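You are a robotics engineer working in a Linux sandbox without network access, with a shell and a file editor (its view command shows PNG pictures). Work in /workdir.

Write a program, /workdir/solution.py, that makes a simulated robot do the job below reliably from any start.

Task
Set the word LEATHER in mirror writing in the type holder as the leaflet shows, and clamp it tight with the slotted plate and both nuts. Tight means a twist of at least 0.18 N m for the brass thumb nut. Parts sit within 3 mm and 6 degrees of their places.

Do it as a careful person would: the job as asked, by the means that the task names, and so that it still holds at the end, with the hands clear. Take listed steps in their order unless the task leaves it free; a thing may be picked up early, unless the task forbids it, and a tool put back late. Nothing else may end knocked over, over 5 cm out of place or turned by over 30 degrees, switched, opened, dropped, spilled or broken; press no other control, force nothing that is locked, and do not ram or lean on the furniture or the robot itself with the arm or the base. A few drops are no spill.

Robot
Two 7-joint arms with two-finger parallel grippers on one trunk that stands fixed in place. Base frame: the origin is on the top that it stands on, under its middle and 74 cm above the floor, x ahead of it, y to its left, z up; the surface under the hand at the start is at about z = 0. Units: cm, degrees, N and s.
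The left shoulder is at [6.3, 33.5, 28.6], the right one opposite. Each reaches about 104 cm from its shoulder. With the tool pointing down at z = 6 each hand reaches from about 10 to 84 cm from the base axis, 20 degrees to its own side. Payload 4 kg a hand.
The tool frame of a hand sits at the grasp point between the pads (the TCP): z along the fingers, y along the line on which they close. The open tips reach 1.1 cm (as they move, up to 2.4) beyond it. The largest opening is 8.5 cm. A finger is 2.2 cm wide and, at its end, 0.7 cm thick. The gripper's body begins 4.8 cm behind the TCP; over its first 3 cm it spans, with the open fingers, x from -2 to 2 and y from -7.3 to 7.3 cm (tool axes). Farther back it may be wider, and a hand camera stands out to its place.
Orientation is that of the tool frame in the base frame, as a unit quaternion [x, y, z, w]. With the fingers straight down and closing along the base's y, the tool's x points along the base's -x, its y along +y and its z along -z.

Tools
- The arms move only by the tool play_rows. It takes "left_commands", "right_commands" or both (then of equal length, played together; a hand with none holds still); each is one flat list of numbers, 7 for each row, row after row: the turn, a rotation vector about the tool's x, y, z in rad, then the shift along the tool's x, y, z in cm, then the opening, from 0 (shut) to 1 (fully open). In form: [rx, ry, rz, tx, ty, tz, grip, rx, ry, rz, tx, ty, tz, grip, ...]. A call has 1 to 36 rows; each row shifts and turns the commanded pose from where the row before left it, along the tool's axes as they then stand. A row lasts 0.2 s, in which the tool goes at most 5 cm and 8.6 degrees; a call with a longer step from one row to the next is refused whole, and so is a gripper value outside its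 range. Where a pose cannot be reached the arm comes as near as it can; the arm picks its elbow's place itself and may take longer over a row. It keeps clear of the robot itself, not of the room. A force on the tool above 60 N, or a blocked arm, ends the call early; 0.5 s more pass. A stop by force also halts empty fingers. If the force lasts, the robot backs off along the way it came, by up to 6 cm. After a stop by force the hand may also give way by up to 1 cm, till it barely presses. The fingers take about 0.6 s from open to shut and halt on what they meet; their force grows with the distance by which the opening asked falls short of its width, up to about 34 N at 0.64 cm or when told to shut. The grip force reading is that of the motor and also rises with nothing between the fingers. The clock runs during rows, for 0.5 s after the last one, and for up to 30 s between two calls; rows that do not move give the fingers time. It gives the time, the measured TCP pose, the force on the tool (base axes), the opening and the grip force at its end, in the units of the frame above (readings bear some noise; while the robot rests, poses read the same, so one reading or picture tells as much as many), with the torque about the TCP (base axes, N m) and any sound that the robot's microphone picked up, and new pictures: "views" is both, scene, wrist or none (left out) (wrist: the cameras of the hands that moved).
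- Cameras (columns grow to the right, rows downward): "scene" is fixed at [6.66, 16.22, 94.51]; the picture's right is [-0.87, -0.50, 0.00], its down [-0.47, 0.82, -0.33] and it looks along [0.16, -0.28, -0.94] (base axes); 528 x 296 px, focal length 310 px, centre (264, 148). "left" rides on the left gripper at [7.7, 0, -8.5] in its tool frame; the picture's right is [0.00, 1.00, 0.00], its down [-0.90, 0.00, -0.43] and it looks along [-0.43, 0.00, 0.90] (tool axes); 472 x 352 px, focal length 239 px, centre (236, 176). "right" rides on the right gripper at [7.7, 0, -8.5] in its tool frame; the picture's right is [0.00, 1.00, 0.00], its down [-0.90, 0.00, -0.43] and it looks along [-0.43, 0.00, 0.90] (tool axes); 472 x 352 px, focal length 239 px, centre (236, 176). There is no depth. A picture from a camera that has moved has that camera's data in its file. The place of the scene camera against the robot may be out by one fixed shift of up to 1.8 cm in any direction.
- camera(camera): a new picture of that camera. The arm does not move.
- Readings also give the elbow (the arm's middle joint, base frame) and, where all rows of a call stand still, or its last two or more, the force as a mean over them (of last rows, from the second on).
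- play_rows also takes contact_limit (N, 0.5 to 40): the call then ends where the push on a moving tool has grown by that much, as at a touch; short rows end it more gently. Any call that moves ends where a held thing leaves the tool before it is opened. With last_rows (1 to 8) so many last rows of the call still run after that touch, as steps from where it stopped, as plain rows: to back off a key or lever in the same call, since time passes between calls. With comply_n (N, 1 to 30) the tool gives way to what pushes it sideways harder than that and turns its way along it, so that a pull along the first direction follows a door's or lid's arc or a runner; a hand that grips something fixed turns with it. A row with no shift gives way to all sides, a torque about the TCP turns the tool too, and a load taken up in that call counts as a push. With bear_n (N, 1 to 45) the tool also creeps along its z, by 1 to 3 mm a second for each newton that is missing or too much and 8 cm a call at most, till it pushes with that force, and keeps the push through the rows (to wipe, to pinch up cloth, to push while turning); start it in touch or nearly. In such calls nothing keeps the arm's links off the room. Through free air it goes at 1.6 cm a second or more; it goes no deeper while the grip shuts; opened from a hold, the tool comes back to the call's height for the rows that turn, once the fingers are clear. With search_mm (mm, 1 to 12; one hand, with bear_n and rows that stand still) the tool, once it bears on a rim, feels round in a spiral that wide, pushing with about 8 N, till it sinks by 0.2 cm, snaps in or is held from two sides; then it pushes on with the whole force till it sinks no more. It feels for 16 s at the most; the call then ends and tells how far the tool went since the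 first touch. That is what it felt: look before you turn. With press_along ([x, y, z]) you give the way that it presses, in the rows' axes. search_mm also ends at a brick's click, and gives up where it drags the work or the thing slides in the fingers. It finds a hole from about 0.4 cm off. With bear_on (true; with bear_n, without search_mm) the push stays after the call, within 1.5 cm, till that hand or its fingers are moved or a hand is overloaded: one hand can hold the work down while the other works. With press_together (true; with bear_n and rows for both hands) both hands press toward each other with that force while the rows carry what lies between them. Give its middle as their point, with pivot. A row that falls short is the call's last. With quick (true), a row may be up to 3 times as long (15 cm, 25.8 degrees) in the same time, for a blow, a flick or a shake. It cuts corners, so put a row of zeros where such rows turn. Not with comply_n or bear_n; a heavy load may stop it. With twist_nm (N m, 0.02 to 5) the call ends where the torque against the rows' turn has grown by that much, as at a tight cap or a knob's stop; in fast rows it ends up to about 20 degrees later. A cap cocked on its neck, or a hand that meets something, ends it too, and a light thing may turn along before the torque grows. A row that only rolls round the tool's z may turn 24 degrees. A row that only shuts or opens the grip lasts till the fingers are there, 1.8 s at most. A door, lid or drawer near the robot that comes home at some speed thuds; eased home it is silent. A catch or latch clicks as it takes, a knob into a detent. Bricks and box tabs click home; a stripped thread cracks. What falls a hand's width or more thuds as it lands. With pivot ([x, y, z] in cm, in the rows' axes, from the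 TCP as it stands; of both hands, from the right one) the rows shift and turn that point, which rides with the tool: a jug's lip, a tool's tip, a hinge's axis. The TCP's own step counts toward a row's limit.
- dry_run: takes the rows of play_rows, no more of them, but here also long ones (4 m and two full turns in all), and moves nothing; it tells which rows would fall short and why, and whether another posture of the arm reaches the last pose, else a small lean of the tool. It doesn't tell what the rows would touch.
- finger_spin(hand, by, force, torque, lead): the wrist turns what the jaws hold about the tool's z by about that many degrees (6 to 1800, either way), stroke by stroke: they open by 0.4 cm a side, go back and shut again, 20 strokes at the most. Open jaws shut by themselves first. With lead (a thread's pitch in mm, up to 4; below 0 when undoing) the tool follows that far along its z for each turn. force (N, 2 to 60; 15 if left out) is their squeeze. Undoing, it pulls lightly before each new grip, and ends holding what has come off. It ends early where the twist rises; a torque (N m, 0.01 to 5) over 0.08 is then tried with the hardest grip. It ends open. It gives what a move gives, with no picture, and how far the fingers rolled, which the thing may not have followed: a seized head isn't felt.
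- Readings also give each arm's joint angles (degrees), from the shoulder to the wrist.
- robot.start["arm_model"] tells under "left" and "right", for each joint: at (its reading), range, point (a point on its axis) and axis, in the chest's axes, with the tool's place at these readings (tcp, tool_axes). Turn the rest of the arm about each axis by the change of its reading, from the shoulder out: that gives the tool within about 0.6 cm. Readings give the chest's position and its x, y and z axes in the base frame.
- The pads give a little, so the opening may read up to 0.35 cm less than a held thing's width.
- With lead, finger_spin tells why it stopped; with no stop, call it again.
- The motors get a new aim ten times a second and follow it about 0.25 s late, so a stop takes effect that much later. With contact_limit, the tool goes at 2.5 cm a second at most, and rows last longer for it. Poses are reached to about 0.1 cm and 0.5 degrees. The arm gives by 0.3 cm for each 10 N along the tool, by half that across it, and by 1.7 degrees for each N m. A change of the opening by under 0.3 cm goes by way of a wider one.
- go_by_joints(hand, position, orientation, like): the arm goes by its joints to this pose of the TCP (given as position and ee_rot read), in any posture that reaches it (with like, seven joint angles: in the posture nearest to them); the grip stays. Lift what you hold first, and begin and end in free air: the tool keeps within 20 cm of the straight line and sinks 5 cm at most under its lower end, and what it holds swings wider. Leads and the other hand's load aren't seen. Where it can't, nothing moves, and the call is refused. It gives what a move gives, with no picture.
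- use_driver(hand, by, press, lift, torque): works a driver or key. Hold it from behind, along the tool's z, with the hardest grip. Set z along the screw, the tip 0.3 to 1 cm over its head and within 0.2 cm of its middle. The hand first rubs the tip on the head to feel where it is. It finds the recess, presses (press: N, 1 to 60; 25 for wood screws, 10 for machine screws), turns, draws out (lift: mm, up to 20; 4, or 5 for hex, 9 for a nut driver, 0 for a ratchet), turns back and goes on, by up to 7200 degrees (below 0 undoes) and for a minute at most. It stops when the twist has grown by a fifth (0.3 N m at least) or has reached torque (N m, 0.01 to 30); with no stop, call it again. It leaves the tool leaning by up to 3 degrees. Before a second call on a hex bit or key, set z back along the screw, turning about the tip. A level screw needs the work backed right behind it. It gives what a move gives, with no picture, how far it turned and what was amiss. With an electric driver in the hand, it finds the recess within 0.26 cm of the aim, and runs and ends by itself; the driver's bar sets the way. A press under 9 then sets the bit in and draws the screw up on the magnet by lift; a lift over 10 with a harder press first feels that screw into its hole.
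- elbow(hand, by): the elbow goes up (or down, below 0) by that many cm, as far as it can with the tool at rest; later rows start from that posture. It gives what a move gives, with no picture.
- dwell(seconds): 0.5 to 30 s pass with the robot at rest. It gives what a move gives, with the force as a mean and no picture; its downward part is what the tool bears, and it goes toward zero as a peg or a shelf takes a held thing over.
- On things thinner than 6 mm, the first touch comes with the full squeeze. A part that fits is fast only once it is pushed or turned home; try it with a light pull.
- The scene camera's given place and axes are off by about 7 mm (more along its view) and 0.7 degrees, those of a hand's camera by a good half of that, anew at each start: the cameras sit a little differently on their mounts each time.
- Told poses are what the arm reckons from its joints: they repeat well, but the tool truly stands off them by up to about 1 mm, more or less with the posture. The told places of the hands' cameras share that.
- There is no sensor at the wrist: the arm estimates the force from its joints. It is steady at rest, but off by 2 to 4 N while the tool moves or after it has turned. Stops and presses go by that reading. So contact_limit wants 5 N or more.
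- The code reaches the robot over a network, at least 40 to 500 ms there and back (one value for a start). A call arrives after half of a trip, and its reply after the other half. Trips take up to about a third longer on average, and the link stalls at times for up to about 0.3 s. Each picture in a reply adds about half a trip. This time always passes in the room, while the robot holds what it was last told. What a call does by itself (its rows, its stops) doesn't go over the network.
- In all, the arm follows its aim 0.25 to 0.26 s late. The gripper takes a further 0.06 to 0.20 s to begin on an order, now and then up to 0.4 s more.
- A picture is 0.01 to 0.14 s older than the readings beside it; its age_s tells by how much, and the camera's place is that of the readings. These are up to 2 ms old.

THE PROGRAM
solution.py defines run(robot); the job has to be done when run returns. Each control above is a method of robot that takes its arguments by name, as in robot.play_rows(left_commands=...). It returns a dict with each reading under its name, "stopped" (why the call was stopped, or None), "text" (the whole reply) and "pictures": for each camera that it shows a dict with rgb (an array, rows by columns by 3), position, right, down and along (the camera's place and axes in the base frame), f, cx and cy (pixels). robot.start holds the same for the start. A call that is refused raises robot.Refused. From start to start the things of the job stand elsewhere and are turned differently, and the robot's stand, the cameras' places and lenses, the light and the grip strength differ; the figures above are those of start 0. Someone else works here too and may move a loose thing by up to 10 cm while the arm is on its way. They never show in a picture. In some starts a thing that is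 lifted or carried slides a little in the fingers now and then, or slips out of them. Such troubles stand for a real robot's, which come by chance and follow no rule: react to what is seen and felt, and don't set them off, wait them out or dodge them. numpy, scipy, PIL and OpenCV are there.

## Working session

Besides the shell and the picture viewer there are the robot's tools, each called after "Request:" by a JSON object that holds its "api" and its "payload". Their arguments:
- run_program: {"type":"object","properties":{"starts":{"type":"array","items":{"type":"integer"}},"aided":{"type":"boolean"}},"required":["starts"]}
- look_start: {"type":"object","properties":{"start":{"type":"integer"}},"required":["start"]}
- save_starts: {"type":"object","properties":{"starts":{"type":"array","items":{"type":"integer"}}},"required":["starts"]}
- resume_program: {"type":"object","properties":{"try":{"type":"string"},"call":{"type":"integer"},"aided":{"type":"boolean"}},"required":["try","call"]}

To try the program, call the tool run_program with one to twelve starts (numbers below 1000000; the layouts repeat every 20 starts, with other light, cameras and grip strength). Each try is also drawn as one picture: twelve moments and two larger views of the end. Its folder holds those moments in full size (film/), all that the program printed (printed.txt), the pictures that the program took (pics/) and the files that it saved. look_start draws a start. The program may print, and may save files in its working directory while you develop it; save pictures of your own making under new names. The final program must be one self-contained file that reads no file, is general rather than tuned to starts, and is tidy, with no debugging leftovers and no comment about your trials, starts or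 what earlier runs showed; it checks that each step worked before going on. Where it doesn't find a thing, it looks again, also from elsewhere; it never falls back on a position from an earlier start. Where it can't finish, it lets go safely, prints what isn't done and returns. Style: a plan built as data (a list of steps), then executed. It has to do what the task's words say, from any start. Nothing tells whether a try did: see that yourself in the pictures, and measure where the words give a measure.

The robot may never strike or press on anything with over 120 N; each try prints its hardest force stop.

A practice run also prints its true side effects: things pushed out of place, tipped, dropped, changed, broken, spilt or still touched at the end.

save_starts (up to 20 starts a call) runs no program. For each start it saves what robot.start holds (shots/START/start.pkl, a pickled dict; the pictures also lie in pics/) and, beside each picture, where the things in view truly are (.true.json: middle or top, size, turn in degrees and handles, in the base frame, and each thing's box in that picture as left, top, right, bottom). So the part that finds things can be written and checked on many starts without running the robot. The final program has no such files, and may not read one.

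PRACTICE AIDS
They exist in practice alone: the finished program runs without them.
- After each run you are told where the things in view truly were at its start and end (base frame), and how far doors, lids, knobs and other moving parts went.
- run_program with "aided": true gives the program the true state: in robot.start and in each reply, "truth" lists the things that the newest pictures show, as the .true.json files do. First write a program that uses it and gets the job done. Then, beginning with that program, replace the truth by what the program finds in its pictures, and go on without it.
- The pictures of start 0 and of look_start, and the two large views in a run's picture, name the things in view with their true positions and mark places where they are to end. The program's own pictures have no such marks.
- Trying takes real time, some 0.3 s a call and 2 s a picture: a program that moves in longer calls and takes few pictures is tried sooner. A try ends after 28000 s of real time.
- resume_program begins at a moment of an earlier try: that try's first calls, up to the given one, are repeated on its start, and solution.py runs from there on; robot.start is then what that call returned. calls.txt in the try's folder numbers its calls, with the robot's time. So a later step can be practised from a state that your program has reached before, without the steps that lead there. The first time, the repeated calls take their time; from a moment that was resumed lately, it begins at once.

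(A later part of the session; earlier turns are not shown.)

```bash
cd /workdir; cat src/f_grasp.py
```

```text
# ------------------------------------------------------------------- seats and grasp plans

@dataclass(frozen=True)
class Seat:
    """Where a part belongs, in the holder's frame."""
    kind: str
    x: float
    z: float

    def pose(self, yaw=0):
        return flat(self.x, 0, self.z, yaw)

    def near(self, part, holder):
        x, y, z = put(inv(holder @ self.pose()), part.pose[:3, 3])
        return part.kind == self.kind and max(np.hypot(x, y), z) < 0.5

    def ways_in(self, tool):
        """The like poses that the part can be put in with, given the tool in the part's frame."""
        def suits(tool):
            if self.kind == NUT:
                return norm(tool[:2, 3]) < 0.1
            if self.kind == PLATE:
                return abs(tool[0, 3]) < 2 and abs(tool[1, 3]) < 0.1
            off_neighbour = tool[0, 3] + 1.2 < FONT[self.kind][0] / 2
            return abs(tool[1, 1]) > 0.9 and off_neighbour and tool[2, 3] < 4.2

        return [self.pose(yaw) for yaw in range(0, 360, PERIOD[self.kind])
                if lean(tool @ DOWN) < 1 and suits(turn(z=yaw) @ tool)]


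def type_seats():
    """The types lie packed against the pocket's first end; the last one sits amid the play."""
    widths = np.array([FONT[letter][0] for letter in WORD])
    places = POCKET_END - np.cumsum(widths + 0.01) + widths / 2
    places[-1] = (places[-1] + widths[-1] / 2 - POCKET_END) / 2
    return [Seat(letter, x, POCKET_FLOOR) for letter, x in zip(WORD, places)]


TYPE_SEATS = type_seats()
PLATE_SEAT = Seat(PLATE, 0, HOLDER_HEIGHT)
NUT_SEATS = [Seat(NUT, x, STUD_HEIGHT - 0.43) for x in (STUD_X, -STUD_X)]
SEATS = TYPE_SEATS + [PLATE_SEAT] + NUT_SEATS

QUARTER_TURNS = [turn(*vector) for vector in Rotation.create_group("O").as_rotvec(degrees=True)]
PAD = grid(1.05, 1.85, 0.1).reshape(-1, 3)[:, [0, 2, 1]] - (0, 0, 1.85)


@dataclass
class Grasp:
    """The tool's pose in the part's frame, the part's width there and the opening to come with."""
    tool: np.ndarray
    width: float
    opening: float
    cost: float = 0.0
    width_doubt: float = 0.3

    def room(self, part, boxes):
        points = np.vstack([hand_points(self.opening), hand_points(self.width)])
        points = put(part.pose @ self.tool, points)
        return clearance(points, boxes) if points[:, 2].min() > 0.03 else 0


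def holds_across(part, frame, half, tilt):
    """Grasps on one pair of a part's faces, by depth, offset and opening; the firmest first."""
    width = round(2 * half[1], 1)
    offsets = {PLATE: (1.5, 3, 4), NUT: (0.4, 0.8)}.get(part.kind, (abs(1.25 - half[0]), 0.9, 1.3))
    face = half * (0.3, 1, 1) if part.kind == NUT and not part.fallen else half
    depths, grasps = (1.6, 1.1, 0.8, 0.45, 0.35), []
    for depth, offset in product(depths, np.r_[0, offsets, np.negative(offsets)]):
        tip = shift(offset, 0, depth - half[2] - 1.1 * abs(np.sin(np.radians(tilt)))) @ turn(y=tilt)
        area = (abs(put(tip, PAD)) < face).all(1).sum() / 100
        if depth < 2 * half[2] - 0.01 and area > 0.3:
            cost = 0.7 / area + 0.3 * abs(offset) + abs(frame[1, 3]) + abs(tilt) / 60
            grasps += [Grasp(frame @ tip @ shift(z=-tips(width)), width, width + play, cost + extra)
                       for play, extra in ((min(1.6, 1.3 * width), 0), (0.7, 0.4))]
    return sorted(grasps, key=lambda grasp: grasp.cost)


def grasp_frames(kind):
    """Each way to face the part squarely: the tool's axes at its middle, its half sizes on them."""
    for spin, quarter in product(range(0, 90, PERIOD[kind]), QUARTER_TURNS):
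        pieces = solids(kind)[:1]
        if kind == PLATE:
            pieces = pieces + PLATE_RAILS
        elif kind == NUT:
            pieces = [box(NUT_RADIUS, NUT_RADIUS, (0, NUT_HEIGHT))]
        elif kind in FONT and abs(quarter[2, 1]) > 0.5:
            pieces = [box(*pieces[0].half[:2], (0, TYPE_HEIGHT))]
        elif kind in FONT and abs(quarter[1, 1]) > 0.5 and quarter[2, 2] > -0.5:
            pieces = solids(kind)
        for held in pieces:
            yield held.pose @ turn(z=spin) @ quarter, held.half @ abs(quarter[:3, :3])


def grasps_for(bench, part, tilts, suits=lambda tool: True):
    """For each attitude of the tool, the grasp that best keeps clear of the things nearby."""
    near, frames = bench.things_near(part), list(grasp_frames(part.kind))
    steepest = min(lean(part.pose @ frame @ DOWN) for frame, _ in frames)
    for (frame, sides), tilt in product(frames, tilts):
        if lean(part.pose @ frame @ DOWN) > steepest + 1 or sides[1] > 3:
            continue
        over_foot = part.kind in FONT and abs(frame[1, 1]) > 0.5 and sides[1] < 1
        foot = part.boxes()[1:] if over_foot else []
        best = None
        for grasp in holds_across(part, frame, sides, tilt):
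            if (best and grasp.cost + 0.4 > best.cost) or not suits(grasp.tool):
                continue
            room = grasp.room(part, near + foot)
            grasp.cost += 0.2 / np.clip(room, 0.01, 0.5)
            if room > 0.08 and (not best or grasp.cost < best.cost):
                best = grasp
        if best:
            yield best


def blunt_grasps(bench, part):
    """Wide grasps from above, which leave it to the fingers to square a hemmed-in part."""
    near, height = bench.things_near(part), part.corners()[:, 2].max() - 0.7 + tips(2.0)
    for yaw, offset in product(range(0, 360, 10), (0, 0.5, -0.5)):
        tool = flat(*part.middle[:2], height, yaw) @ shift(offset) @ DOWN
        grasp = Grasp(inv(part.pose) @ tool, 2.0, 4.4, 6 + abs(offset), 1.2)
        room = grasp.room(part, near)
        if room > 0.08:
            grasp.cost += 0.2 / room
            yield grasp


def free_spots(bench, part):
    """Bare places on the table; first the roomy ones near the part that both arms reach."""
    spots = put(bench.holder @ shift(y=4), grid(30, 20, 2).reshape(-1, 3))
    bare = bench.bareness(spots, 8 if part.kind == PLATE else 2)
    room = np.min([one.distance(spots) for one in bench.low_things(part)]
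                  + [one.distance(spots) - 4 for one in bench.tall_things()], axis=0)
    reach = np.array([norm((spots - arm.foot)[:, :2], axis=1) for arm in (bench.arm, bench.idle)])
    strain = np.maximum(abs(reach - 50) - 18, 0).sum(0)
    distance = norm((spots - part.middle)[:, :2], axis=1)
    cost = distance + 8 * strain - 5 * room.clip(0, 7) - 100 * bare
    for place in bench.used_places:
        cost += 12 * (norm((spots - place)[:, :2], axis=1) < 6)
    return spots[room > 3][np.argsort(cost[room > 3])][:60:4]


def can_go_on(bench, pose, low):
    """Whether an arm can come at a part in this pose in the way that its next move needs."""
    bulk, bearing = hand_points(4.0), np.degrees(np.arctan2(pose[1, 2], pose[0, 2]))
    if abs(pose[2, 2]) < 0.5:
        tools = [flat(*pose[:2, 3], 1.2, bearing + yaw) @ turn(y=55) @ shift(z=3.5) @ DOWN
                 for yaw in (-8, 8)]
    else:
        tools = [flat(*pose[:2, 3], 3.5, heading(pose) + yaw) @ DOWN for yaw in (0, 180)]
    return (all(clearance(put(tool, bulk), low) > 0.2 for tool in tools)
            and any(all(bench.effort(arm, tool, bulk) < np.inf for tool in tools)
                    for arm in (bench.arm, bench.idle)))


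def standing_places(bench, arm, part, grasp, attitude):
    """Poses on the bare table at which the arm can leave the part in this attitude."""
    bulk, things = hand_points(grasp.opening), bench.low_things(part) + bench.tall_things()
    lying = Part(part.kind, attitude)
    attitude = shift(*-lying.middle[:2], -lying.corners()[:, 2].min()) @ attitude
    tool = attitude @ grasp.tool
    if lean(tool @ DOWN) > 62 or put(tool, bulk)[:, 2].min() < 0.03:
        return
    across = grasp.tool @ turn(z=90)
    unturned = heading(part.pose @ across) - heading(attitude @ across)
    points = np.vstack([put(grasp.tool, bulk), surface(solids(part.kind), 1.5)])
    for spot, yaw in product(free_spots(bench, part), sorted(range(-180, 180, 20), key=abs)):
        pose = flat(*spot[:2], 0, unturned + yaw) @ attitude
        tool = pose @ grasp.tool
        if (clearance(put(pose, points), things) > 0.8 and bench.effort(arm, tool, bulk) < np.inf
                and abs(bench.posture(arm, tool)[6]) < 130):
            yield pose


def way_in(bench, arm, seat, grasp):
    """Of the seat's like poses, the one that twists this arm least, or None."""
    postures = [(bench.posture(arm, bench.holder @ pose @ grasp.tool), pose)
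                for pose in seat.ways_in(grasp.tool)]
    postures = [(abs(joints[6]), pose) for joints, pose in postures if joints is not None]
    return min(postures, key=itemgetter(0))[1] if postures else None


def attitudes(part, grasp):
    """(cost, attitude) to leave the part in: upright, or else on its way to that.

    A nut may be left leaning, so that it settles flat.
    """
    if part.kind == NUT:
        steps = [(cost, grasp.tool @ turn(y=s * angle) @ inv(grasp.tool))
                 for cost, angle in ((2, 25), (2.5, 45), (5, 90)) for s in (-1, 1)]
    else:
        steps = [(5, pose) for s in (-1, 1) for pose in (turn(y=90 * s), turn(x=98 * s))]
    return [(1.5, turn())] + (steps + [(8, part.pose)] if part.fallen else [])


def plan_move(bench, part, seat):
    """(arm, grasp, goal, direct): into the seat, or to where the part is better taken; or None."""
    options = []
    props = bench.placed_boxes() if part.kind == PLATE else bench.fixtures()
    ready = part.kind == seat.kind and not part.rough and lean(part.pose) < 1
    if ready and part.clear_of(props, 0.5):
        options += [(grasp.cost, grasp, None)
                    for grasp in grasps_for(bench, part, [0], seat.ways_in)]
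    for grasp in grasps_for(bench, part, (0, 35, -35, 55, -55) if part.fallen else (0, 20, -20)):
        options += [(grasp.cost + extra, grasp, attitude)
                    for extra, attitude in attitudes(part, grasp)]
    if part.kind != PLATE:
        options += [(grasp.cost + 8, grasp, part.pose) for grasp in blunt_grasps(bench, part)]
    options = [(cost + change, arm, grasp, attitude) for cost, grasp, attitude in options
               for change, arm in ((0, bench.arm), (0.8, bench.idle))]
    makeshifts, low = [], bench.low_things(part)
    for _, arm, grasp, attitude in sorted(options, key=itemgetter(0)):
        if len(makeshifts) > 500:
            break
        if bench.effort(arm, part.pose @ grasp.tool, hand_points(grasp.opening)) == np.inf:
            continue
        if attitude is None:
            goal = way_in(bench, arm, seat, grasp)
            if goal is not None:
                return arm, grasp, goal, True
            continue
        for goal in standing_places(bench, arm, part, grasp, attitude):
            makeshifts.append((arm, grasp, goal, False))
            if can_go_on(bench, goal, low):
                return makeshifts[-1]
    return makeshifts[0] if makeshifts else None


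def strokes_for(bench, plate):
    """(worth, arm, start, end): ways to slide the plate lengthwise by shut fingers in its slot.

    A stroke stops short of other things, and is worth the bare table that it crosses.
    """
    things = bench.low_things(plate) + bench.tall_things()
    for arm, way, yaw in product((bench.arm, bench.idle), (1, -1), (0, 180)):
        ahead = way * plate.pose[:3, 0] * (1, 1, 0)
        front = put(plate.pose, [(10 * way, y, PLATE_HEIGHT / 2) for y in (0, -1.4, 1.4)])
        length = next((n for n in range(13) if clearance(front + (n + 2) * ahead, things) < 0), 13)
        x, y, z = put(plate.pose, (way * (SLOT[0] - 1.5), 0, PLATE_HEIGHT))
        start = flat(x, y, max(z - 1.2, 0.1) + tips(0), heading(plate.pose) + yaw) @ DOWN
        end = shift(*length * ahead) @ start
        efforts = [bench.effort(arm, tool, hand_points(0)) for tool in (start, end)]
        if length > 1 and max(efforts) < np.inf:
            track = np.linspace(front[0], front[0] + length * ahead, 12)
            yield length * (0.2 + bench.bareness(track, 2).mean()), arm, start, end
```

```bash
cd /workdir; cat src/g_job.py; cat src/z_log.py; cat dev/build.sh; cat dev/lib.py
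```

```text
# ------------------------------------------------------------------------- handling parts

# N m, both well over the 0.18 that counts as tight. The lesser is for fingers that keep slipping.
TORQUE, LESSER_TORQUE = 0.26, 0.22
# Doubts about a part's pose in the fingers once it has been carried.
PLATE_IN_HAND = (0.3, 0.1, 0.2, 0.05, 3, 1)
BRASS_IN_HAND = (0.02, 0.02, 0.3, 0.01, 0.01, 0.01)


def pick(bench, part, grasp):
    """Take hold of the part, after a last look from just above it."""
    arm, tool = bench.arm, part.pose @ grasp.tool
    arm.grip(grasp.opening)
    bench.travel(tool)
    over = part.corners()[:, 2].max() + 1 - put(tool, hand_points(grasp.opening))[:, 2].min()
    arm.move(shift(z=max(over, 2.5)) @ tool)
    view = bench.masked(arm.look())
    if part.rough:
        pose = part.pose if brass_match(view, part.middle)(part) > 0.2 else None
    else:
        pose = refit([view], part, (*LEVEL, 2), AROUND, 0.06)
    if pose is None or apart(pose[:3, 3], part.pose[:3, 3]) > 0.6:
        raise Trouble(f"the {part.kind} is no longer where it was")
    part.pose, tool = pose, pose @ grasp.tool
    if arm.feel(tool) and arm.aim[2, 3] > tool[2, 3] + 0.25:
        bench.barred.append(tool)
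        raise Trouble(f"the fingers met something beside the {part.kind}")
    arm.grip(0)
    if abs(arm.width - grasp.width) > grasp.width_doubt + 0.35 * part.rough:
        bench.barred.append(tool)
        raise Trouble(f"the fingers did not close on the {part.kind}")
    bench.loose.remove(part)
    bench.taken_from, arm.load = part.pose, Part(part.kind, inv(grasp.tool), rough=part.rough)


def sight_load(arm, view, doubt, tries):
    """Measure anew where the held part sits in the fingers. Gives how far that is from before."""
    before = arm.load.pose
    pose = refit([view], Part(arm.load.kind, view.tool @ before), doubt, tries, 0.12)
    if pose is not None:
        arm.load.pose = inv(view.tool) @ pose
    return norm((arm.load.pose - before)[:3, 3])


def lift(arm):
    if arm.feel(shift(z=2) @ arm.aim, 0.5, 15):
        arm.grip(arm.width + 0.8)
        raise Trouble("the part does not come free")


def lower_over(bench, tool):
    """Go to just above everything on the table, over this pose of the tool."""
    arm = bench.arm
    if arm.load and arm.load.kind != PLATE:
        bench.carry(tool)
    else:
        bench.travel(tool)
    low = shift(z=FREE_HEIGHT - put(tool, arm.bulk())[:, 2].min()) @ tool
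    if arm.aim[2, 3] > low[2, 3] + 0.5:
        arm.move(low)


def let_go(arm):
    arm.grip(arm.width + 0.8)
    arm.rise(3.5)


def set_down(bench, pose):
    """Leave the held part on the table at this pose."""
    arm = bench.arm
    tool = pose @ inv(arm.load.pose)
    lower_over(bench, tool)
    if not arm.feel(shift(z=1) @ tool, 0.5):
        arm.feel(shift(z=-0.3) @ tool, 0.15, 6)
    bench.loose.append(Part(arm.load.kind, pose, 1.0, arm.load.rough))
    bench.used_places.append(pose[:3, 3])
    let_go(arm)


def work_down(arm, height):
    """Feel round for as long as that sinks the held part. Gives whether it came this low."""
    before = np.inf
    while height < arm.measured()[2, 3] < before - 0.15:
        before = arm.measured()[2, 3]
        arm.play([arm.aim] * 2, bear_n=8, search_mm=3)
    return arm.measured()[2, 3] <= height


def insert(bench, seat, goal):
    """Aim the held part at its seat by sight, and feel it in."""
    arm = bench.arm
    aside = shift(-0.3 if seat.kind in FONT else 0)
    lower_over(bench, bench.holder @ aside @ goal @ inv(arm.load.pose))
    view = arm.look()
    doubt = PLATE_IN_HAND if seat.kind == PLATE else BRASS_IN_HAND
    if sight_load(arm, view, doubt, np.outer((0, 0.25, 0.5, 0.75), (0, 0, -1))) > 0.7:
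        raise Slip(f"the {seat.kind} has slid in the fingers")
    holder = bench.sight_holder([view], [one.at(view.tool) for one in arm.load.boxes()])
    tool, beside = (holder @ way @ goal @ inv(arm.load.pose) for way in (shift(), aside))
    high, proud = {PLATE: (2.5, 0.5), NUT: (0.9, 0.14)}.get(seat.kind, (0.9, 0.35))
    touched = arm.feel(shift(z=high + 0.1) @ beside, 0.4) or arm.feel(shift(z=high) @ tool, 0.4)
    if not touched:
        arm.feel(shift(z=-0.3) @ tool, 0.15, 6)
    if not work_down(arm, tool[2, 3] + proud):
        bench.word_in_doubt |= seat.kind != NUT
        raise Trouble(f"the {seat.kind} does not go in")
    bench.loose.append(Part(seat.kind, holder @ goal, 1.0))
    if seat.kind == NUT:
        arm.spin(720, TORQUE)
    let_go(arm)


def look_at_seat(bench, seat, ahead=0):
    return bench.look_at(put(bench.holder, (seat.x + ahead, 0, seat.z + 0.5)))


def in_seat(bench, seat, views):
    """The part that the views show rightly in this seat, in the holder's frame, or None."""
    holder = bench.sight_holder(views)
    part = bench.settled(views, Part(seat.kind, holder @ seat.pose()))
    if part is None:
        return None
    pose = inv(holder) @ part.pose
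    square = lean(pose) < 3 and (seat.kind == NUT or abs(heading(pose)) < 6)
    near = apart(pose[:3, 3], (seat.x, 0)) < 0.3 and pose[2, 3] < seat.z + 0.35
    return Part(seat.kind, pose) if square and near else None


def proofread(bench, seats):
    """See that these types sit right. From one that does not, the word counts as not set."""
    views = []
    for seat in seats:
        for ahead in (None, -1.8, 0.5):
            views = views if ahead is None else look_at_seat(bench, seat, ahead)
            if views and in_seat(bench, seat, views):
                break
        else:
            for later in TYPE_SEATS[TYPE_SEATS.index(seat):]:
                if later in bench.placed and PLATE_SEAT not in bench.placed:
                    pose = bench.holder @ bench.placed.pop(later).pose
                    bench.loose.append(Part(later.kind, pose, 1.0))
            raise Trouble(f"the {seat.kind} does not sit right")


def transfer(bench, part, seat, arm, grasp, goal, direct):
    """Move the part as planned."""
    if direct and bench.word_in_doubt:
        bench.word_in_doubt = False
        proofread(bench, [filled for filled in TYPE_SEATS if filled in bench.placed])
    bench.use(arm)
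    pick(bench, part, grasp)
    if direct:
        sight_load(arm, arm.look(), (*LEVEL, 0.01), AROUND[:1])
    lift(arm)
    if direct:
        insert(bench, seat, goal)
    else:
        set_down(bench, goal)


def draw_out(bench, plate, arm, start, end):
    """Slide a hemmed-in plate toward the open. The same stroke is not made twice running."""
    bench.use(arm)
    arm.grip(0)
    lower_over(bench, start)
    bench.barred.append(start)
    arm.feel(start, force=6)
    arm.feel(end @ inv(start) @ arm.aim, 0.5, 12)
    slid = (arm.aim - start)[:2, 3]
    plate.pose, bench.word_in_doubt = shift(*slid) @ plate.pose, True
    arm.move(shift(*-0.02 * slid, 3.5) @ arm.aim)


def advance(bench, seat):
    """Make one move toward filling the seat, or see that it is filled."""
    part = bench.find(seat.kind)
    if seat.near(part, bench.holder):
        seated = in_seat(bench, seat, bench.last_views[:2])
        if seated:
            bench.loose.remove(part)
            bench.placed[seat], bench.used_places = seated, []
            return
    move = plan_move(bench, part, seat)
    strokes = list(strokes_for(bench, part)) if part.kind == PLATE and not move else []
    if move:
        transfer(bench, part, seat, *move)
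    elif strokes:
        draw_out(bench, part, *max(strokes, key=itemgetter(0))[1:])
    else:
        bench.barred.clear()
        raise Trouble(f"there is no way to take hold of the {part.kind}")


# -------------------------------------------------------------------------------- the job

def park_arms(bench):
    for arm in (bench.arm, bench.idle):
        arm.swing(arm.park, arm.parked)


def survey(bench):
    """Find and measure the holder, then whatever stands round it."""
    views = []
    for places in OVERVIEWS:
        views += bench.look_over(places)
        bench.leaflet = find_leaflet(views)
        bench.holder = next((pose for pose in map(find_holder, views) if pose is not None), None)
        if bench.holder is not None and bench.leaflet:
            break
    if bench.holder is None:
        raise Trouble("the type holder is not to be seen")
    views = bench.calibrate(views)
    bench.leaflet = find_leaflet(views) or bench.leaflet
    bench.take_stock(views)


def set_part(bench, seat):
    """Fill this seat, and first any earlier one whose part has been upset."""
    for due in SEATS[:SEATS.index(seat) + 1]:
        for _ in range(10):
            if due not in bench.placed:
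                advance(bench, due)
        if due not in bench.placed:
            raise Trouble(f"the {due.kind} is still not in its place")


def check_word(bench):
    set_part(bench, TYPE_SEATS[-1])
    proofread(bench, TYPE_SEATS)


def tighten(bench, seat, times):
    """Turn the nut until it has taken the torque so many times, each from a fresh grip."""
    grasp = Grasp(shift(z=tips(2.5) - 0.1) @ DOWN, 2.5, 3.8)
    ways = [(arm, way_in(bench, arm, seat, grasp)) for arm in (bench.arm, bench.idle)]
    arm, goal = next(((arm, goal) for arm, goal in ways if goal is not None), (None, None))
    if arm is None:
        raise Trouble("neither arm reaches the nut")
    bench.use(arm)
    for torque in [TORQUE] * 2 * times + [LESSER_TORQUE] * 4:
        arm.grip(grasp.opening)
        lower_over(bench, bench.holder @ goal @ grasp.tool)
        if arm.feel(bench.sight_holder([arm.look()]) @ goal @ grasp.tool):
            raise Trouble("the fingers do not get round the nut")
        times -= arm.spin(900, torque)
        arm.rise(3.5)
        if not times:
            return
    raise Trouble("the nut does not take the torque")


def check_clamp(bench):
    for seat in NUT_SEATS:
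        nut = in_seat(bench, seat, look_at_seat(bench, seat))
        if not nut or nut.pose[2, 3] > HOLDER_HEIGHT + PLATE_HEIGHT + 0.35:
            raise Trouble("a nut is not down on the plate")


def withdraw(bench):
    bench.travel(bench.arm.park)


PLAN = [
    ("raise both arms", park_arms, ()),
    ("survey the table", survey, ()),
    *[(f"set the {seat.kind} type", set_part, (seat,)) for seat in TYPE_SEATS],
    ("proofread the word", check_word, ()),
    ("lay on the slotted plate", set_part, (PLATE_SEAT,)),
    ("start the right nut", set_part, (NUT_SEATS[0],)),
    ("start the left nut", set_part, (NUT_SEATS[1],)),
    ("tighten the left nut", tighten, (NUT_SEATS[1], 3)),
    ("tighten the right nut", tighten, (NUT_SEATS[0], 3)),
    ("try the left nut again", tighten, (NUT_SEATS[1], 1)),
    ("see that both nuts are down", check_clamp, ()),
    ("proofread the clamped word", check_word, ()),
]
ATTEMPTS, REPEATS = 25, 5


def recover(bench):
    """Leave the working hand empty and slack, and look where a part has fallen."""
    arm = bench.arm
    if arm.load:
        poses = standing_places(bench, arm, Part(arm.load.kind, arm.aim @ arm.load.pose),
                                Grasp(inv(arm.load.pose), arm.width, arm.width + 0.8), turn())
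        set_down(bench, next(poses, bench.taken_from))
    elif arm.opening == 0:
        let_go(arm)
    if arm.lost:
        lost, arm.lost = arm.lost, None
        if PLATE_SEAT not in bench.placed and not lost.clear_of(bench.placed_boxes(), 7):
            bench.word_in_doubt = True
        if lost.kind == PLATE:
            bench.enter(lost)
        else:
            bench.take_stock(bench.look_at(lost.middle, PLATE_VIEWS, 16))


def carry_out(bench, name, action, arguments):
    """Try a step until it has worked, or keeps failing in the same way. Gives whether it has."""
    troubles = Counter()
    for _ in range(ATTEMPTS):
        try:
            recover(bench)
            action(bench, *arguments)
            return True
        except (Trouble, bench.robot.Refused, np.linalg.LinAlgError, cv2.error) as trouble:
            print(f"Trying to {name}: {trouble}")
            troubles[str(trouble)] += not isinstance(trouble, Slip)
            if troubles[str(trouble)] == REPEATS:
                break
    return False


def run(robot):
    bench, undone = Bench(robot), list(PLAN)
    while undone and carry_out(bench, *undone[0]):
        undone.pop(0)
    carry_out(bench, "take the hands clear", withdraw, ())
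    if undone:
        print("Not done: " + "; ".join(name for name, _, _ in undone))
    else:
        print(f"{WORD} is set and clamped.")


# ---- development wrapper
import pickle, time, traceback
np.set_printoptions(precision=2, suppress=True, linewidth=220)
_LOG = {'file': 'log.txt', 'calls': [], 'robot': None, 'depth': 0}
def _log(*a):
    with open(_LOG['file'], 'a') as f: f.write(f"{len(_LOG['calls']):3d} " + ' ' * _LOG['depth'] + ' '.join(map(_fmt, a)) + '\n')
def _fmt(x):
    if isinstance(x, np.ndarray) and x.shape == (4, 4):
        t = lean(x @ DOWN) if x[2, 2] < -.3 else lean(x)
        return f"<{x[0,3]:.2f} {x[1,3]:.2f} {x[2,3]:.2f} y{heading(x):.1f}" + (f" t{t:.1f}" if t > .05 else '') + ('v>' if x[2, 2] < -.3 else '>')
    if isinstance(x, Part): return {SPOT: '?', STRANGER: '!'}.get(x.kind, x.kind) + _fmt(x.pose)
    if isinstance(x, list) and len(x) > 2 and isinstance(x[0], Box): return ''
    if isinstance(x, Box): return 'Box' + _fmt(x.pose) + str(x.half)
    if isinstance(x, Grasp): return f"Grasp({_fmt(x.tool)} w{x.width} o{x.opening:.1f} c{x.cost:.2f})"
    if isinstance(x, Arm): return x.hand
    if isinstance(x, View): return f"V{getattr(x, 'n', '')}"
    if isinstance(x, Seat): return f"Seat({x.kind} {x.x:.2f})"
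    if isinstance(x, Bench): return ''
    if isinstance(x, (list, tuple)): return '[' + ' '.join(map(_fmt, x)) + ']'
    if isinstance(x, np.ndarray): return str(x.round(1).tolist())
    if isinstance(x, float): return f"{x:.2f}"
    return str(x)
def _traced(f, name, entry=False):
    def g(*a, **k):
        if entry: _log('>', name, *a)
        _LOG['depth'] += 1; t = time.process_time()
        try: r = f(*a, **k)
        except Trouble as e:
            if not hasattr(e, 'told'): e.told = 1; _log('TROUBLE', name, e, f'({time.process_time() - t:.1f}s)')
            raise
        finally: _LOG['depth'] -= 1
        if not entry: _log(name, *a, '->', r, f"({time.process_time() - t:.1f}s)")
        return r
    return g
for _n in 'find_holder find_leaflet find_board fit_fallen find_sloping_plate plan_move in_seat'.split(): globals()[_n] = _traced(globals()[_n], _n)
for _n in 'pick insert set_down'.split(): globals()[_n] = _traced(globals()[_n], _n, True)
for _n in 'examine settled route'.split(): setattr(Bench, _n, _traced(getattr(Bench, _n), _n))
def _wrap(owner, name, after):
    f = owner[name] if isinstance(owner, dict) else getattr(owner, name)
    def g(*a, **k):
        r = f(*a, **k); after(r, *a); return r
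    owner.__setitem__(name, g) if isinstance(owner, dict) else setattr(owner, name, g)
_wrap(Bench, 'take_stock', lambda r, b, *a: _log('stock', b.loose))
_wrap(Bench, 'calibrate', lambda r, b, *a: _log('calibrated', b.arm, b.holder, b.arm.camera.mount[:3, 3], angles(b.arm.camera.mount)))
_wrap(Bench, 'sight_holder', lambda r, b, v, *a: _log('holder', v, r))
_wrap(Arm, 'look', lambda r, a: setattr(r, 'n', len(_LOG['calls']) - 1))
_wrap(globals(), 'sight_load', lambda r, a, v, *d: _log('load', v, a.load, 'at', v.tool @ a.load.pose, 'moved', r))
_carry_out = carry_out
def carry_out(bench, name, *a):
    _LOG['bench'] = bench; _log('STEP', name, 't', bench.arm.reply['time'])
    return _carry_out(bench, name, *a)
class _Spy:
    def __init__(s, robot): s.robot, s.start, s.Refused = robot, robot.start, robot.Refused
    def __getattr__(s, name):
        def call(**k):
            if len(_LOG['calls']) > _LOG.get('limit', 1000): raise SystemError('call limit')
            try: r = getattr(s.robot, name)(**k)
            except s.robot.Refused as e:
                _log('REFUSED', name, *[np.array(b) for b in k.values() if isinstance(b, list)], str(e)[:60]); _LOG['calls'].append((name, k, str(e))); raise
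            h = k.get('hand') or ('left' if 'left_commands' in k else 'right')
            if r.get('stopped') or name == 'finger_spin' or 'bear_n' in k:
                _log(name, {a: b for a, b in k.items() if 'commands' not in a and a not in ('position', 'orientation', 'like')}, np.array(r[h + '_position']), np.array(r[h + '_force']), r[h + '_grip_width'],
                     [l[:70] for l in r['text'].split('\n') if not l.startswith(('left_', 'right_', 'time', 'chest')) and 'allow a turn' not in l and 'head pan' not in l])
            if r.get('truth') and r.get('pictures') and h + '_position' in r:
                near = [f"{t['name'].replace('letter ', '')[:5]}{t['centre']}{t['yaw']}/{t['tilt']}" for t in r['truth'] if apart(t['centre'], r[h + '_position']) < 2]
                if near: _log('   truth', *near)
            _LOG['calls'].append((name, k, r))
            return r
        return call
_run = run
_print = print
def print(*a, **k):
    _print(*a, **k)
    if a and str(a[0]).startswith(('Trying', 'Not done')): _log('PRINT', *a)
def run(robot):
    try: _run(_Spy(robot))
    except Exception: _log(traceback.format_exc()); raise
    finally:
        b = _LOG.get('bench'); _log('END t', b.arm.reply['time'], 'cpu', time.process_time())
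        if _LOG['file'] == 'log.txt':
            pickle.dump((robot.start, _LOG['calls'], {a.hand: (a.camera.mount, a.camera.table_hue, a.holder) for a in (b.arm, b.idle)}), open('calls.pkl', 'wb'))
cd /workdir; if [ "$1" = final ]; then cat src/[a-y]_*.py > solution.py; else cat src/[a-z]_*.py $1 > solution.py; fi; python -m py_compile solution.py && wc -l solution.py; rm -rf __pycache__
import sys,pickle,time,json,glob
sys.path.insert(0,'/workdir/dev')
from show import grid as montage
for _f in sorted(glob.glob('/workdir/src/[a-y]_*.py')): exec(compile(open(_f).read(),_f,'exec'))
np.set_printoptions(precision=2,suppress=True,linewidth=190)
def six(T): return np.r_[T[:3,3],angles(T)]
def kind_of(t):
    n=t['name']; return n[7].upper() if n.startswith('letter') else 'nut' if 'nut' in n else 'plate' if n=='slotted plate' else n
def start_truth(st):
    T={}
    for c in('scene','left','right'):
        for t in json.load(open(f'/workdir/shots/{st%20}/pics/000_{c}.true.json'))['things']: T[t['name'],tuple(t['centre'])]=t
    return list(T.values())
def centre(part): return put(part.pose,[0,0,{'nut':.55,'plate':.25}.get(part.kind,1.4)])
def compare(part,truth):
    c=centre(part); t=min(truth,key=lambda t:norm(c-t['centre'])); per=180 if part.kind in('H','plate') else 360
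    return kind_of(t),c-t['centre'],0 if part.kind=='nut' else (heading(part.pose)-t['yaw']+per/2)%per-per/2
class Run:
    def __init__(s,d):
        s.dir=glob.glob(f'/workdir/runs/{d}')[0] if d[0]!='/' else d; s.name=s.dir.split('start')[-1]
        s.start,s.calls,cams=pickle.load(open(s.dir+'/calls.pkl','rb')); s.cam={}; s.holder={}
        for h in cams:
            s.cam[h]=Camera(s.start['pictures'][h],s.tool(s.start,h)); s.cam[h].mount,s.cam[h].table_hue,s.holder[h]=cams[h]
        s.log=open(s.dir+'/log.txt').read().split('\n')
    def tool(s,r,h): return nudge(np.r_[r[h+'_position'],Rotation.from_quat(r[h+'_ee_rot']).as_rotvec(degrees=True)])
    def view(s,i):
        r=s.calls[i][2]; h,p=list(r['pictures'].items())[0]; v=View(p,s.cam[h],round(r[h+'_grip_width'],1)); v.truth=r.get('truth'); v.n=i; v.hand=h; return v
def runs(p): return (Run(d) for d in sorted(glob.glob(f'/workdir/runs/{p}*')))
def sub(f,a,b):
    f=glob.glob(f'/workdir/src/{f}*')[0]; s=open(f).read(); assert s.count(a)==1,(f,a,s.count(a)); open(f,'w').write(s.replace(a,b))
def sheet(ims,c,name='a'):
    ims=list(ims)
    while len(ims)%c: ims.append(ims[0]*0)
    cv2.imwrite(f'/workdir/dev/{name}.png',np.vstack([np.hstack(ims[i:i+c]) for i in range(0,len(ims),c)])[...,::-1])
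def crop(v,point,r=50,k=2,label='',parts=(),pts=None):
    c=v.project(np.array(point,float)); im=sample(v.rgb,c+grid(r,r,1/k)[...,:2]).astype(np.uint8).copy()
    for p in parts:
        for b in p.boxes():
            P=(v.project(b.corners())-c+r)*k
            for i,j in combinations(range(8),2):
                if (SIGNS[i]==SIGNS[j]).sum()==2: cv2.line(im,tuple(np.int32(P[i]*16)),tuple(np.int32(P[j]*16)),(0,255,255),1,cv2.LINE_AA,4)
    if pts is not None:
        for P in (v.project(pts)-c+r)*k: cv2.circle(im,tuple(np.int32(P*16)),8,(0,255,255),-1,cv2.LINE_AA,4)
    cv2.putText(im,str(label),(3,14),0,.45,(255,0,255),1); return im
```

```bash
cd /workdir/dev; cat swings.py; cat texts.py; grep -n "held up\|REFUSED\|TROUBLE" ../runs/025_start257/log.txt | head -20
```

```text
from lib import *
rows=[]
for p in sys.argv[1:]:
  for r in runs(p):
    class R: start=r.start
    A={h:Arm(R,h) for h in('left','right')}; prev=r.start
    for i,(n,k,rep) in enumerate(r.calls):
        if n=='go_by_joints':
            h=k['hand']; a=A[h]; q0=np.array(prev[h+'_joint angles']); q1=np.array(k['like'])
            T=np.array([a.chain(q)[0] for q in np.linspace(q0,q1,25)]); P=T[:,:3,3]; d=P[-1]-P[0]; u=np.clip((P-P[0])@d/(d@d+1e-9),0,1)
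            dev=norm(P-P[0]-u[:,None]*d,axis=1).max(); sink=min(P[0,2],P[-1,2])-P[:,2].min(); ref=isinstance(rep,str)
            G=T[:,2,:3]; ang=lambda a,b: np.degrees(np.arccos(np.clip(a@b,-1,1))); excess=(ang(G,G[0])+ang(G,G[-1])-ang(G[0],G[-1])).max()
            tilt=max(lean(t@DOWN) for t in T)-max(lean(T[0]@DOWN),lean(T[-1]@DOWN))
            rows.append((int(r.name),i,h=='left',dev,sink,tilt,abs(q1-q0).max(),-1 if ref else abs(np.array(rep[h+'_joint angles'])-q1).max(),-1 if ref else rep['time']-prev['time'],prev[h+'_grip_width'],max(lean(T[0]@DOWN),lean(T[-1]@DOWN)),excess,prev[h+'_grasp_force'],0 if ref else bool(rep['stopped']),norm(d)))
        if isinstance(rep,dict): prev=rep
rows=np.array(rows); np.save('/tmp/swings.npy',rows)
print(len(rows),'start call left dev sink tilt span miss time width')
odd=(rows[:,3]>14)|(rows[:,4]>3)|(rows[:,7]<0)|(rows[:,7]>12)
for x in rows[odd&(rows[:,1]>1)]: print(x.round(1).tolist())
print('first two:',rows[rows[:,1]<2].max(0).round(1))
from lib import *
import re, collections
for d in sorted(glob.glob(f'/workdir/runs/{sys.argv[1]}_*')):
    st,calls,_=pickle.load(open(d+'/calls.pkl','rb')); C=collections.Counter()
    for i,(n,k,r) in enumerate(calls):
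        if isinstance(r,str): C['REFUSED '+r[:60]]+=1; continue
        for l in r['text'].split('\n'):
            if re.search('leant|hardest|blocked|thud|crack|short',l): C[re.sub(r'[-\d.]+','#',l)[:110]]+=1
    print(d[-8:],dict(C))
65:114  TROUBLE pick the left arm did not arrive (0.2s)
125:222  TROUBLE insert the H slipped out of the fingers (0.2s)
136:248  REFUSED go_by_joints [34.8, -21.6, 12.3] [0.4, 0.8, -0.2, 0.4] [65.9, 40.6, 0.0, 125.2, 52.1, 63.1, 13.7] it found no way there; nothing moved
138:252  TROUBLE set_down the right arm was held up on its way (0.3s)
139:252 PRINT Trying to set the H type: the right arm was held up on its way
143:254  TROUBLE set_down the right arm was held up on its way (0.2s)
144:254 PRINT Trying to set the H type: the right arm was held up on its way
147:254  REFUSED go_by_joints [32.8, -21.6, 8.8] [0.4, 0.8, -0.2, 0.4] [69.0, 46.2, 0.0, 126.6, 52.3, 59.2, 7.0] it found no way there; nothing moved
148:255  REFUSED go_by_joints [32.8, -21.6, 9.8] [0.4, 0.8, -0.2, 0.4] [69.0, 44.5, 0.0, 126.7, 51.6, 60.2, 8.5] it found no way there; nothing moved
150:257  TROUBLE set_down the R slipped out of the fingers (0.4s)
162:282  TROUBLE set_down the E slipped out of the fingers (0.2s)
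183:329  TROUBLE insert the H slipped out of the fingers (0.2s)
235:405  TROUBLE insert the R slipped out of the fingers (0.2s)
257:448  TROUBLE insert the R slipped out of the fingers (0.2s)
270:487  TROUBLE set_down the R slipped out of the fingers (0.2s)
```

```bash
cd /workdir/dev; cat fake.py
```

```text
"""Kinematic stand-in for the robot, to shake out logic errors."""
import os; os.environ['OMP_NUM_THREADS']=os.environ['OPENBLAS_NUM_THREADS']='1'
import lib
from lib import *
cv2.setNumThreads(1)
exec(compile(open('/workdir/src/z_log.py').read(),'/workdir/src/z_log.py','exec'),lib.__dict__)
def world(st):
    T=start_truth(st)
    for f in glob.glob(f'/workdir/runs/007_start{20+st%20}/shots.pkl'):
        for s in pickle.load(open(f,'rb')): T+=[t for t in s['truth'] if all(apart(t['centre'],u['centre'])>1 for u in T)]
    parts=[];W={'leaflet':dict(centre=[61,4],yaw=-90)}
    for t in T:
        k=kind_of(t); c=np.array(t['centre'],float); W[k]=t
        if k in FONT or k in('nut','plate'):
            if k=='plate': c[2]=1.65
            if k=='nut': c[2]=.55
            parts.append(Part(k,flat(*c,t['yaw'])@turn(y=t['tilt'])@shift(z=-{'nut':.55,'plate':.25}.get(k,1.4))))
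    bx,by=W['type board']['centre'][:2]
    H=flat(round((bx-11.5)/5)*5,round((by+.5)/5)*5-.5,0,-90); B=BOARD.at(flat(bx,by,0,W['type board']['yaw']))
    L=box(21.3,(0,30),(-.3,0)).at(flat(*W['leaflet']['centre'][:2],0,W['leaflet']['yaw'])@shift(y=-9.9)@turn(x=60))
    R=[b.at(flat(*W['plate']['centre'][:2],0,W['plate']['yaw'])) for b in PLATE_REST]
    return parts,H,B,L,R
class Fake:
    class Refused(Exception): pass
    def __init__(s,st,events=()):
        s.start=pickle.load(open(f'/workdir/shots/{st%20}/start.pkl','rb')); s.parts,s.H,s.B,s.L,s.R=world(st); s.rng=np.random.default_rng(st); s.t=0; s.events=list(events); s.grabs=0
        s.k={h:Arm(s,h) for h in('left','right')}; s.pose={h:a.measured() for h,a in s.k.items()}; s.q={h:a.joints for h,a in s.k.items()}; s.w={h:8.5 for h in s.k}; s.held={h:None for h in s.k}
        s.mount={h:nudge(s.rng.normal(0,.25,6)) for h in s.k}; s.turned={}
        s.tex=cv2.resize((s.rng.random((40,56))>.3).astype(np.float32),(430,300),interpolation=cv2.INTER_CUBIC)
    def fixed(s): return [b.at(s.H) for b in HOLDER+[RED_BAR]]+[s.B,s.L]+s.R+MAST
    def render(s,h):
        told=s.pose[h]@CAMERA; C=told@s.mount[h]; eye=C[:3,3]; u,v=np.meshgrid(np.arange(472)-235.5,np.arange(352)-175.5); D=np.dstack([u/239,v/239,u*0+1])@C[:3,:3].T
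        depth=np.where(D[...,2]<0,-eye[2]/np.minimum(D[...,2],-1e-6),1e6); im=np.zeros(D.shape)+(185,178,155)
        steel,wood,brass=(105,108,115),(165,115,65),(190,140,35)
        hb=[box(10.5,2.4,(0,1.6)),HOLDER[1]]+[b for k in(-1,1) for b in(box((5.14*k,10.5*k),2.4,(0,2.23)),box(10.5,(1.24*k,2.4*k),(0,2.23)))]+[Box(b.pose,b.half*(.6,.6,1)) for b in STUDS]
        items=[(b.at(s.H),steel,None) for b in hb]+[(RED_BAR.at(s.H),(160,55,55),None),(s.B,wood,None),(s.L,(220,220,215),'leaf')]+[(b,wood,None) for b in s.R]+[(b,(50,50,55),None) for b in MAST[:-1]+[b.at(s.pose[h]) for b in finger_boxes(s.w[h])]]
        items+=[(b,(190,195,205) if p.kind=='plate' else brass,p) for p in s.parts for b in p.boxes()]
        for b,col,p in items:
            loc=put(inv(C),b.corners())
            if loc[:,2].max()<.5: continue
            if loc[:,2].min()<.5: x0,y0,x1,y1=0,0,472,352
            else: px=loc[:,:2]/loc[:,2:]*239+(236,176); x0,y0=np.clip(px.min(0)-1,0,999).astype(int); x1,y1=np.clip(px.max(0)+2,0,999).astype(int)
            d=D[y0:y1,x0:x1]
            if not d.size: continue
            t=b.entry(eye,eye+d); m=(t<depth[y0:y1,x0:x1])&(t>0); P=eye+d[m]*t[m][:,None]; l=put(inv(b.pose),P); ax=(abs(l)-b.half).argmax(1); c=np.outer(.7+.3*abs(b.pose[2,ax])+.08*abs(b.pose[0,ax]),col)
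            if p=='leaf': c*=.3+.7*s.tex[np.clip((l[:,1]+15)*10,0,299).astype(int),np.clip((l[:,0]+21.3)*10,0,429).astype(int)][:,None]
            elif p:
                l=put(inv(p.pose),P)
                if p.kind=='plate':
                    ok=~(((abs(l[:,:2])<SLOT).all(1))|(np.hypot(abs(l[:,0])-8.6,l[:,1])<.37)); c=c[ok]; m[m]=ok
                elif p.kind=='nut': c[norm(l[:,:2],axis=1)<.315]=(40,30,10)
                else: top=l[:,2]>2.699; c[top]=(40,38,35)+ink(p.kind,l[top],.03)[:,None]*(175,150,85)
            im[y0:y1,x0:x1][m]=c; depth[y0:y1,x0:x1][m]=t[m]
        im=np.clip(cv2.GaussianBlur(im,(0,0),.6)+s.rng.normal(0,1.2,im.shape),0,255).astype(np.uint8)
        return dict(rgb=im,position=told[:3,3],right=told[:3,0],down=told[:3,1],along=told[:3,2],f=239.,cx=236,cy=176)
    def reply(s,stopped=None,view=None,**k):
        r=dict(stopped=stopped,text=str(stopped),time=round(s.t),pictures={view:s.render(view)} if view else {},**k)
        for h in s.k: r.update({h+'_position':s.pose[h][:3,3],h+'_ee_rot':Rotation.from_matrix(s.pose[h][:3,:3]).as_quat(),h+'_grip_width':s.w[h],h+'_joint angles':s.q[h],h+'_force':np.zeros(3)})
        return r
    def put(s,h,pose):
        s.pose[h]=pose
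        if s.held[h]: s.held[h][0].pose=pose@s.held[h][1]
    def rest_plate(s,p,xy,yaw):
        from scipy.optimize import linprog
        g=grid(10,2,.25).reshape(-1,3); g=g[~(abs(g[:,:2])<SLOT).all(1)]; F=flat(*xy,0,yaw); P=put(F,g); h=np.zeros(len(g))
        for b in s.fixed()[:4]+s.R+[b.at(s.H) for b in STUDS]+[b for o in s.parts if o is not p for b in o.boxes()]:
            h=np.maximum(h,(b.distance(P+(0,0,b.pose[2,3]))<0)*b.corners()[:,2].max())
        a,bx,by=linprog([1,s.rng.normal(0,.01),s.rng.normal(0,.01)],-np.c_[g[:,2]+1,g[:,:2]],-h,bounds=(None,None)).x
        p.pose=F@shift(z=a)@turn(y=-np.degrees(np.arctan(bx)))@turn(x=np.degrees(np.arctan(by))); lib._log('EVENT',p,round(bx,2),round(by,2))
    def scatter(s,p,att):
        if p.kind=='plate':
            u=s.rng.uniform(); return s.rest_plate(p,(u*p.middle+(1-u)*s.was[:3,3])[:2]+s.rng.uniform(-4,4,2),heading(s.was)+u*wrap(heading(p.pose)-heading(s.was)))
        while True:
            q=Part(p.kind,turn(z=s.rng.uniform(0,360))@att); q.pose=shift(*p.middle[:2]+s.rng.uniform(-7,7,2),-q.corners()[:,2].min())@q.pose
            if clearance(surface(q.boxes(),.5),s.fixed()+[b for o in s.parts if o is not p for b in o.boxes()])>.1: p.pose=q.pose; lib._log('EVENT',p); return
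    def go_by_joints(s,hand,position,orientation,like):
        h=hand; c=min(clearance(put(s.k[h].chain(q)[0],hand_points(round(s.w[h],1))),[s.L]) for q in np.linspace(s.q[h],like,20))
        if c<0: lib._log('SWING HIT',c); print('SWING HIT',round(c,2))
        s.t+=1+abs(np.array(like)-s.q[h]).max()/20; s.q[h]=np.array(like); s.put(h,nudge(np.r_[position,Rotation.from_quat(orientation).as_rotvec(degrees=True)]))
        if s.held[h] and (('drop',s.grabs) in s.events or ('drop',s.held[h][0].kind) in s.events):
            s.events=[e for e in s.events if e!=('drop',s.held[h][0].kind)]
            p=s.held[h][0]; s.held[h]=None; s.w[h]=0; s.scatter(p,[turn(y=90),turn(x=98),turn(y=180),turn()][s.rng.integers(3) if p.kind in FONT else 3 if p.kind=='plate' else 2*s.rng.integers(2)]); return s.reply('the held thing left the tool')
        if ('move',s.grabs) in s.events and not s.held[h]:
            for p in s.parts:
                if apart(p.middle,position)<2 and p.pose[2,3]<1: s.scatter(p,turn()); s.events.remove(('move',s.grabs)); break
        return s.reply()
    def play_rows(s,left_commands=None,right_commands=None,views=None,**k):
        h='left' if left_commands else 'right'; rows=np.reshape(left_commands or right_commands,(-1,7))
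        if len(rows)>36 or norm(rows[:,:3],axis=1).max()>.15 or norm(rows[:,3:6],axis=1).max()>5 or rows[:,6].max()>1: raise s.Refused('long')
        s.t+=.5
        for row in rows:
            s.t+=.2; old=s.pose[h]; s.put(h,old@nudge(np.r_[row[3:6],np.degrees(row[:3])])); w=row[6]*8.5
            if w>0 and s.held[h] and s.held[h][0].kind!='plate' and s.held[h][0].corners()[:,2].min()<.7:
                p=s.held[h][0]; A=[turn(),turn(y=180),turn(y=90),turn(y=-90)]+([turn(x=98),turn(x=-98)] if p.kind in FONT else [turn(y=90)@turn(z=a) for a in range(0,360,30)] if abs(lean(p.pose)-90)<25 else [])
                up=max((a[2,:3] for a in (A if p.kind in FONT or len(A)>4 else A[:2])),key=lambda u:u@p.pose[2,:3]); m=p.middle
                p.pose=turn(*Rotation.align_vectors([[0,0,1]],[p.pose[:3,:3]@up])[0].as_rotvec(degrees=True))@p.pose; p.pose=shift(*(m-p.middle)[:2],-p.corners()[:,2].min())@p.pose
            if w>0: s.held[h]=None; s.w[h]=w
            elif not s.held[h] and s.w[h]>0:
                was,s.w[h]=s.w[h],0
                for p in s.parts:
                    l=put(inv(s.pose[h]),surface(p.boxes() if p.kind!='plate' else [b.at(p.pose) for b in PLATE_RAILS],.15)); l=l[(abs(l[:,0])<1.1)&(abs(l[:,1])<was/2)&(l[:,2]<2.4)]
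                    if len(l): s.w[h]=np.ptp(l[:,1]); s.held[h]=p,shift(y=-(l[:,1].max()+l[:,1].min())/2)@inv(s.pose[h])@p.pose; s.grabs+=1; s.was=p.pose; s.put(h,s.pose[h]); break
            if s.w[h]==0 and not s.held[h] and abs(row[5])<.01 and norm(row[3:5])>.01:
                for p in s.parts:
                    l=put(inv(p.pose),put(old,(0,0,tips(0))))
                    if p.kind=='plate' and (abs(l)<(5,1.6,1.2)).all(): p.pose=s.pose[h]@inv(old)@p.pose; s.dragged=p
            elif getattr(s,'dragged',None): p,s.dragged=s.dragged,None; s.rest_plate(p,p.middle[:2],heading(p.pose))
            if norm(row[:6])>1e-6 and not getattr(s,'dragged',None):
                q=s.k[h].solve(s.pose[h],s.q[h]); s.q[h]=s.q[h] if q is None else q
                pts=put(s.pose[h],hand_points(round(s.w[h],1))); p=s.held[h] and s.held[h][0]
                hit=min(clearance(pts,s.fixed()+[b for o in s.parts if o is not p for b in (o.boxes() if o.kind!='plate' else [b.at(o.pose) for b in PLATE_RAILS])]),pts[:,2].min())<-.05
                if hit: lib._log('HAND HIT',s.pose[h])
                if p: hit|=p.corners()[:,2].min()<-.05+({'nut':3.37,'plate':2.23}.get(p.kind,1.6) if HOLDER[0].at(s.H).distance(np.r_[p.middle[:2],1])<0 else 0) and s.pose[h][2,3]<old[2,3]
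                if hit and 'contact_limit' in k: s.put(h,old); return s.reply('the force on the tool changed')
        return s.reply(view=h if views else None)
    def finger_spin(s,hand,by,**k):
        p=min(s.parts,key=lambda p:apart(p.middle,s.pose[hand][:3,3])); s.held[hand]=None; s.w[hand]=3.7; a=s.turned.get(p,0); d=min(by,2250-a); s.turned[p]=a+d; p.pose[2,3]=3.37-(a+d)/3600; s.t+=d/14
        return s.reply('the twist at the wrist rose to the torque asked for' if d<by else None,**{'fingers rolled':d})
if __name__=='__main__':
    for st in eval(sys.argv[1]):
        f=Fake(st,eval(sys.argv[2]) if len(sys.argv)>2 else ()); lib._LOG.update(file=f'/tmp/fake{st}.txt',calls=[]); open(lib._LOG['file'],'w'); t=time.time()
        print('==',st)
        try: lib.run(f)
        except Exception: import traceback; traceback.print_exc(limit=-4)
        print('sim',round(f.t),'real',round(time.time()-t),'calls',len(lib._LOG['calls']),'pics',sum(bool(c[2]['pictures']) for c in lib._LOG['calls']),'grabs',f.grabs,'hits',open(lib._LOG['file']).read().count('HAND HIT'),flush=True)
```

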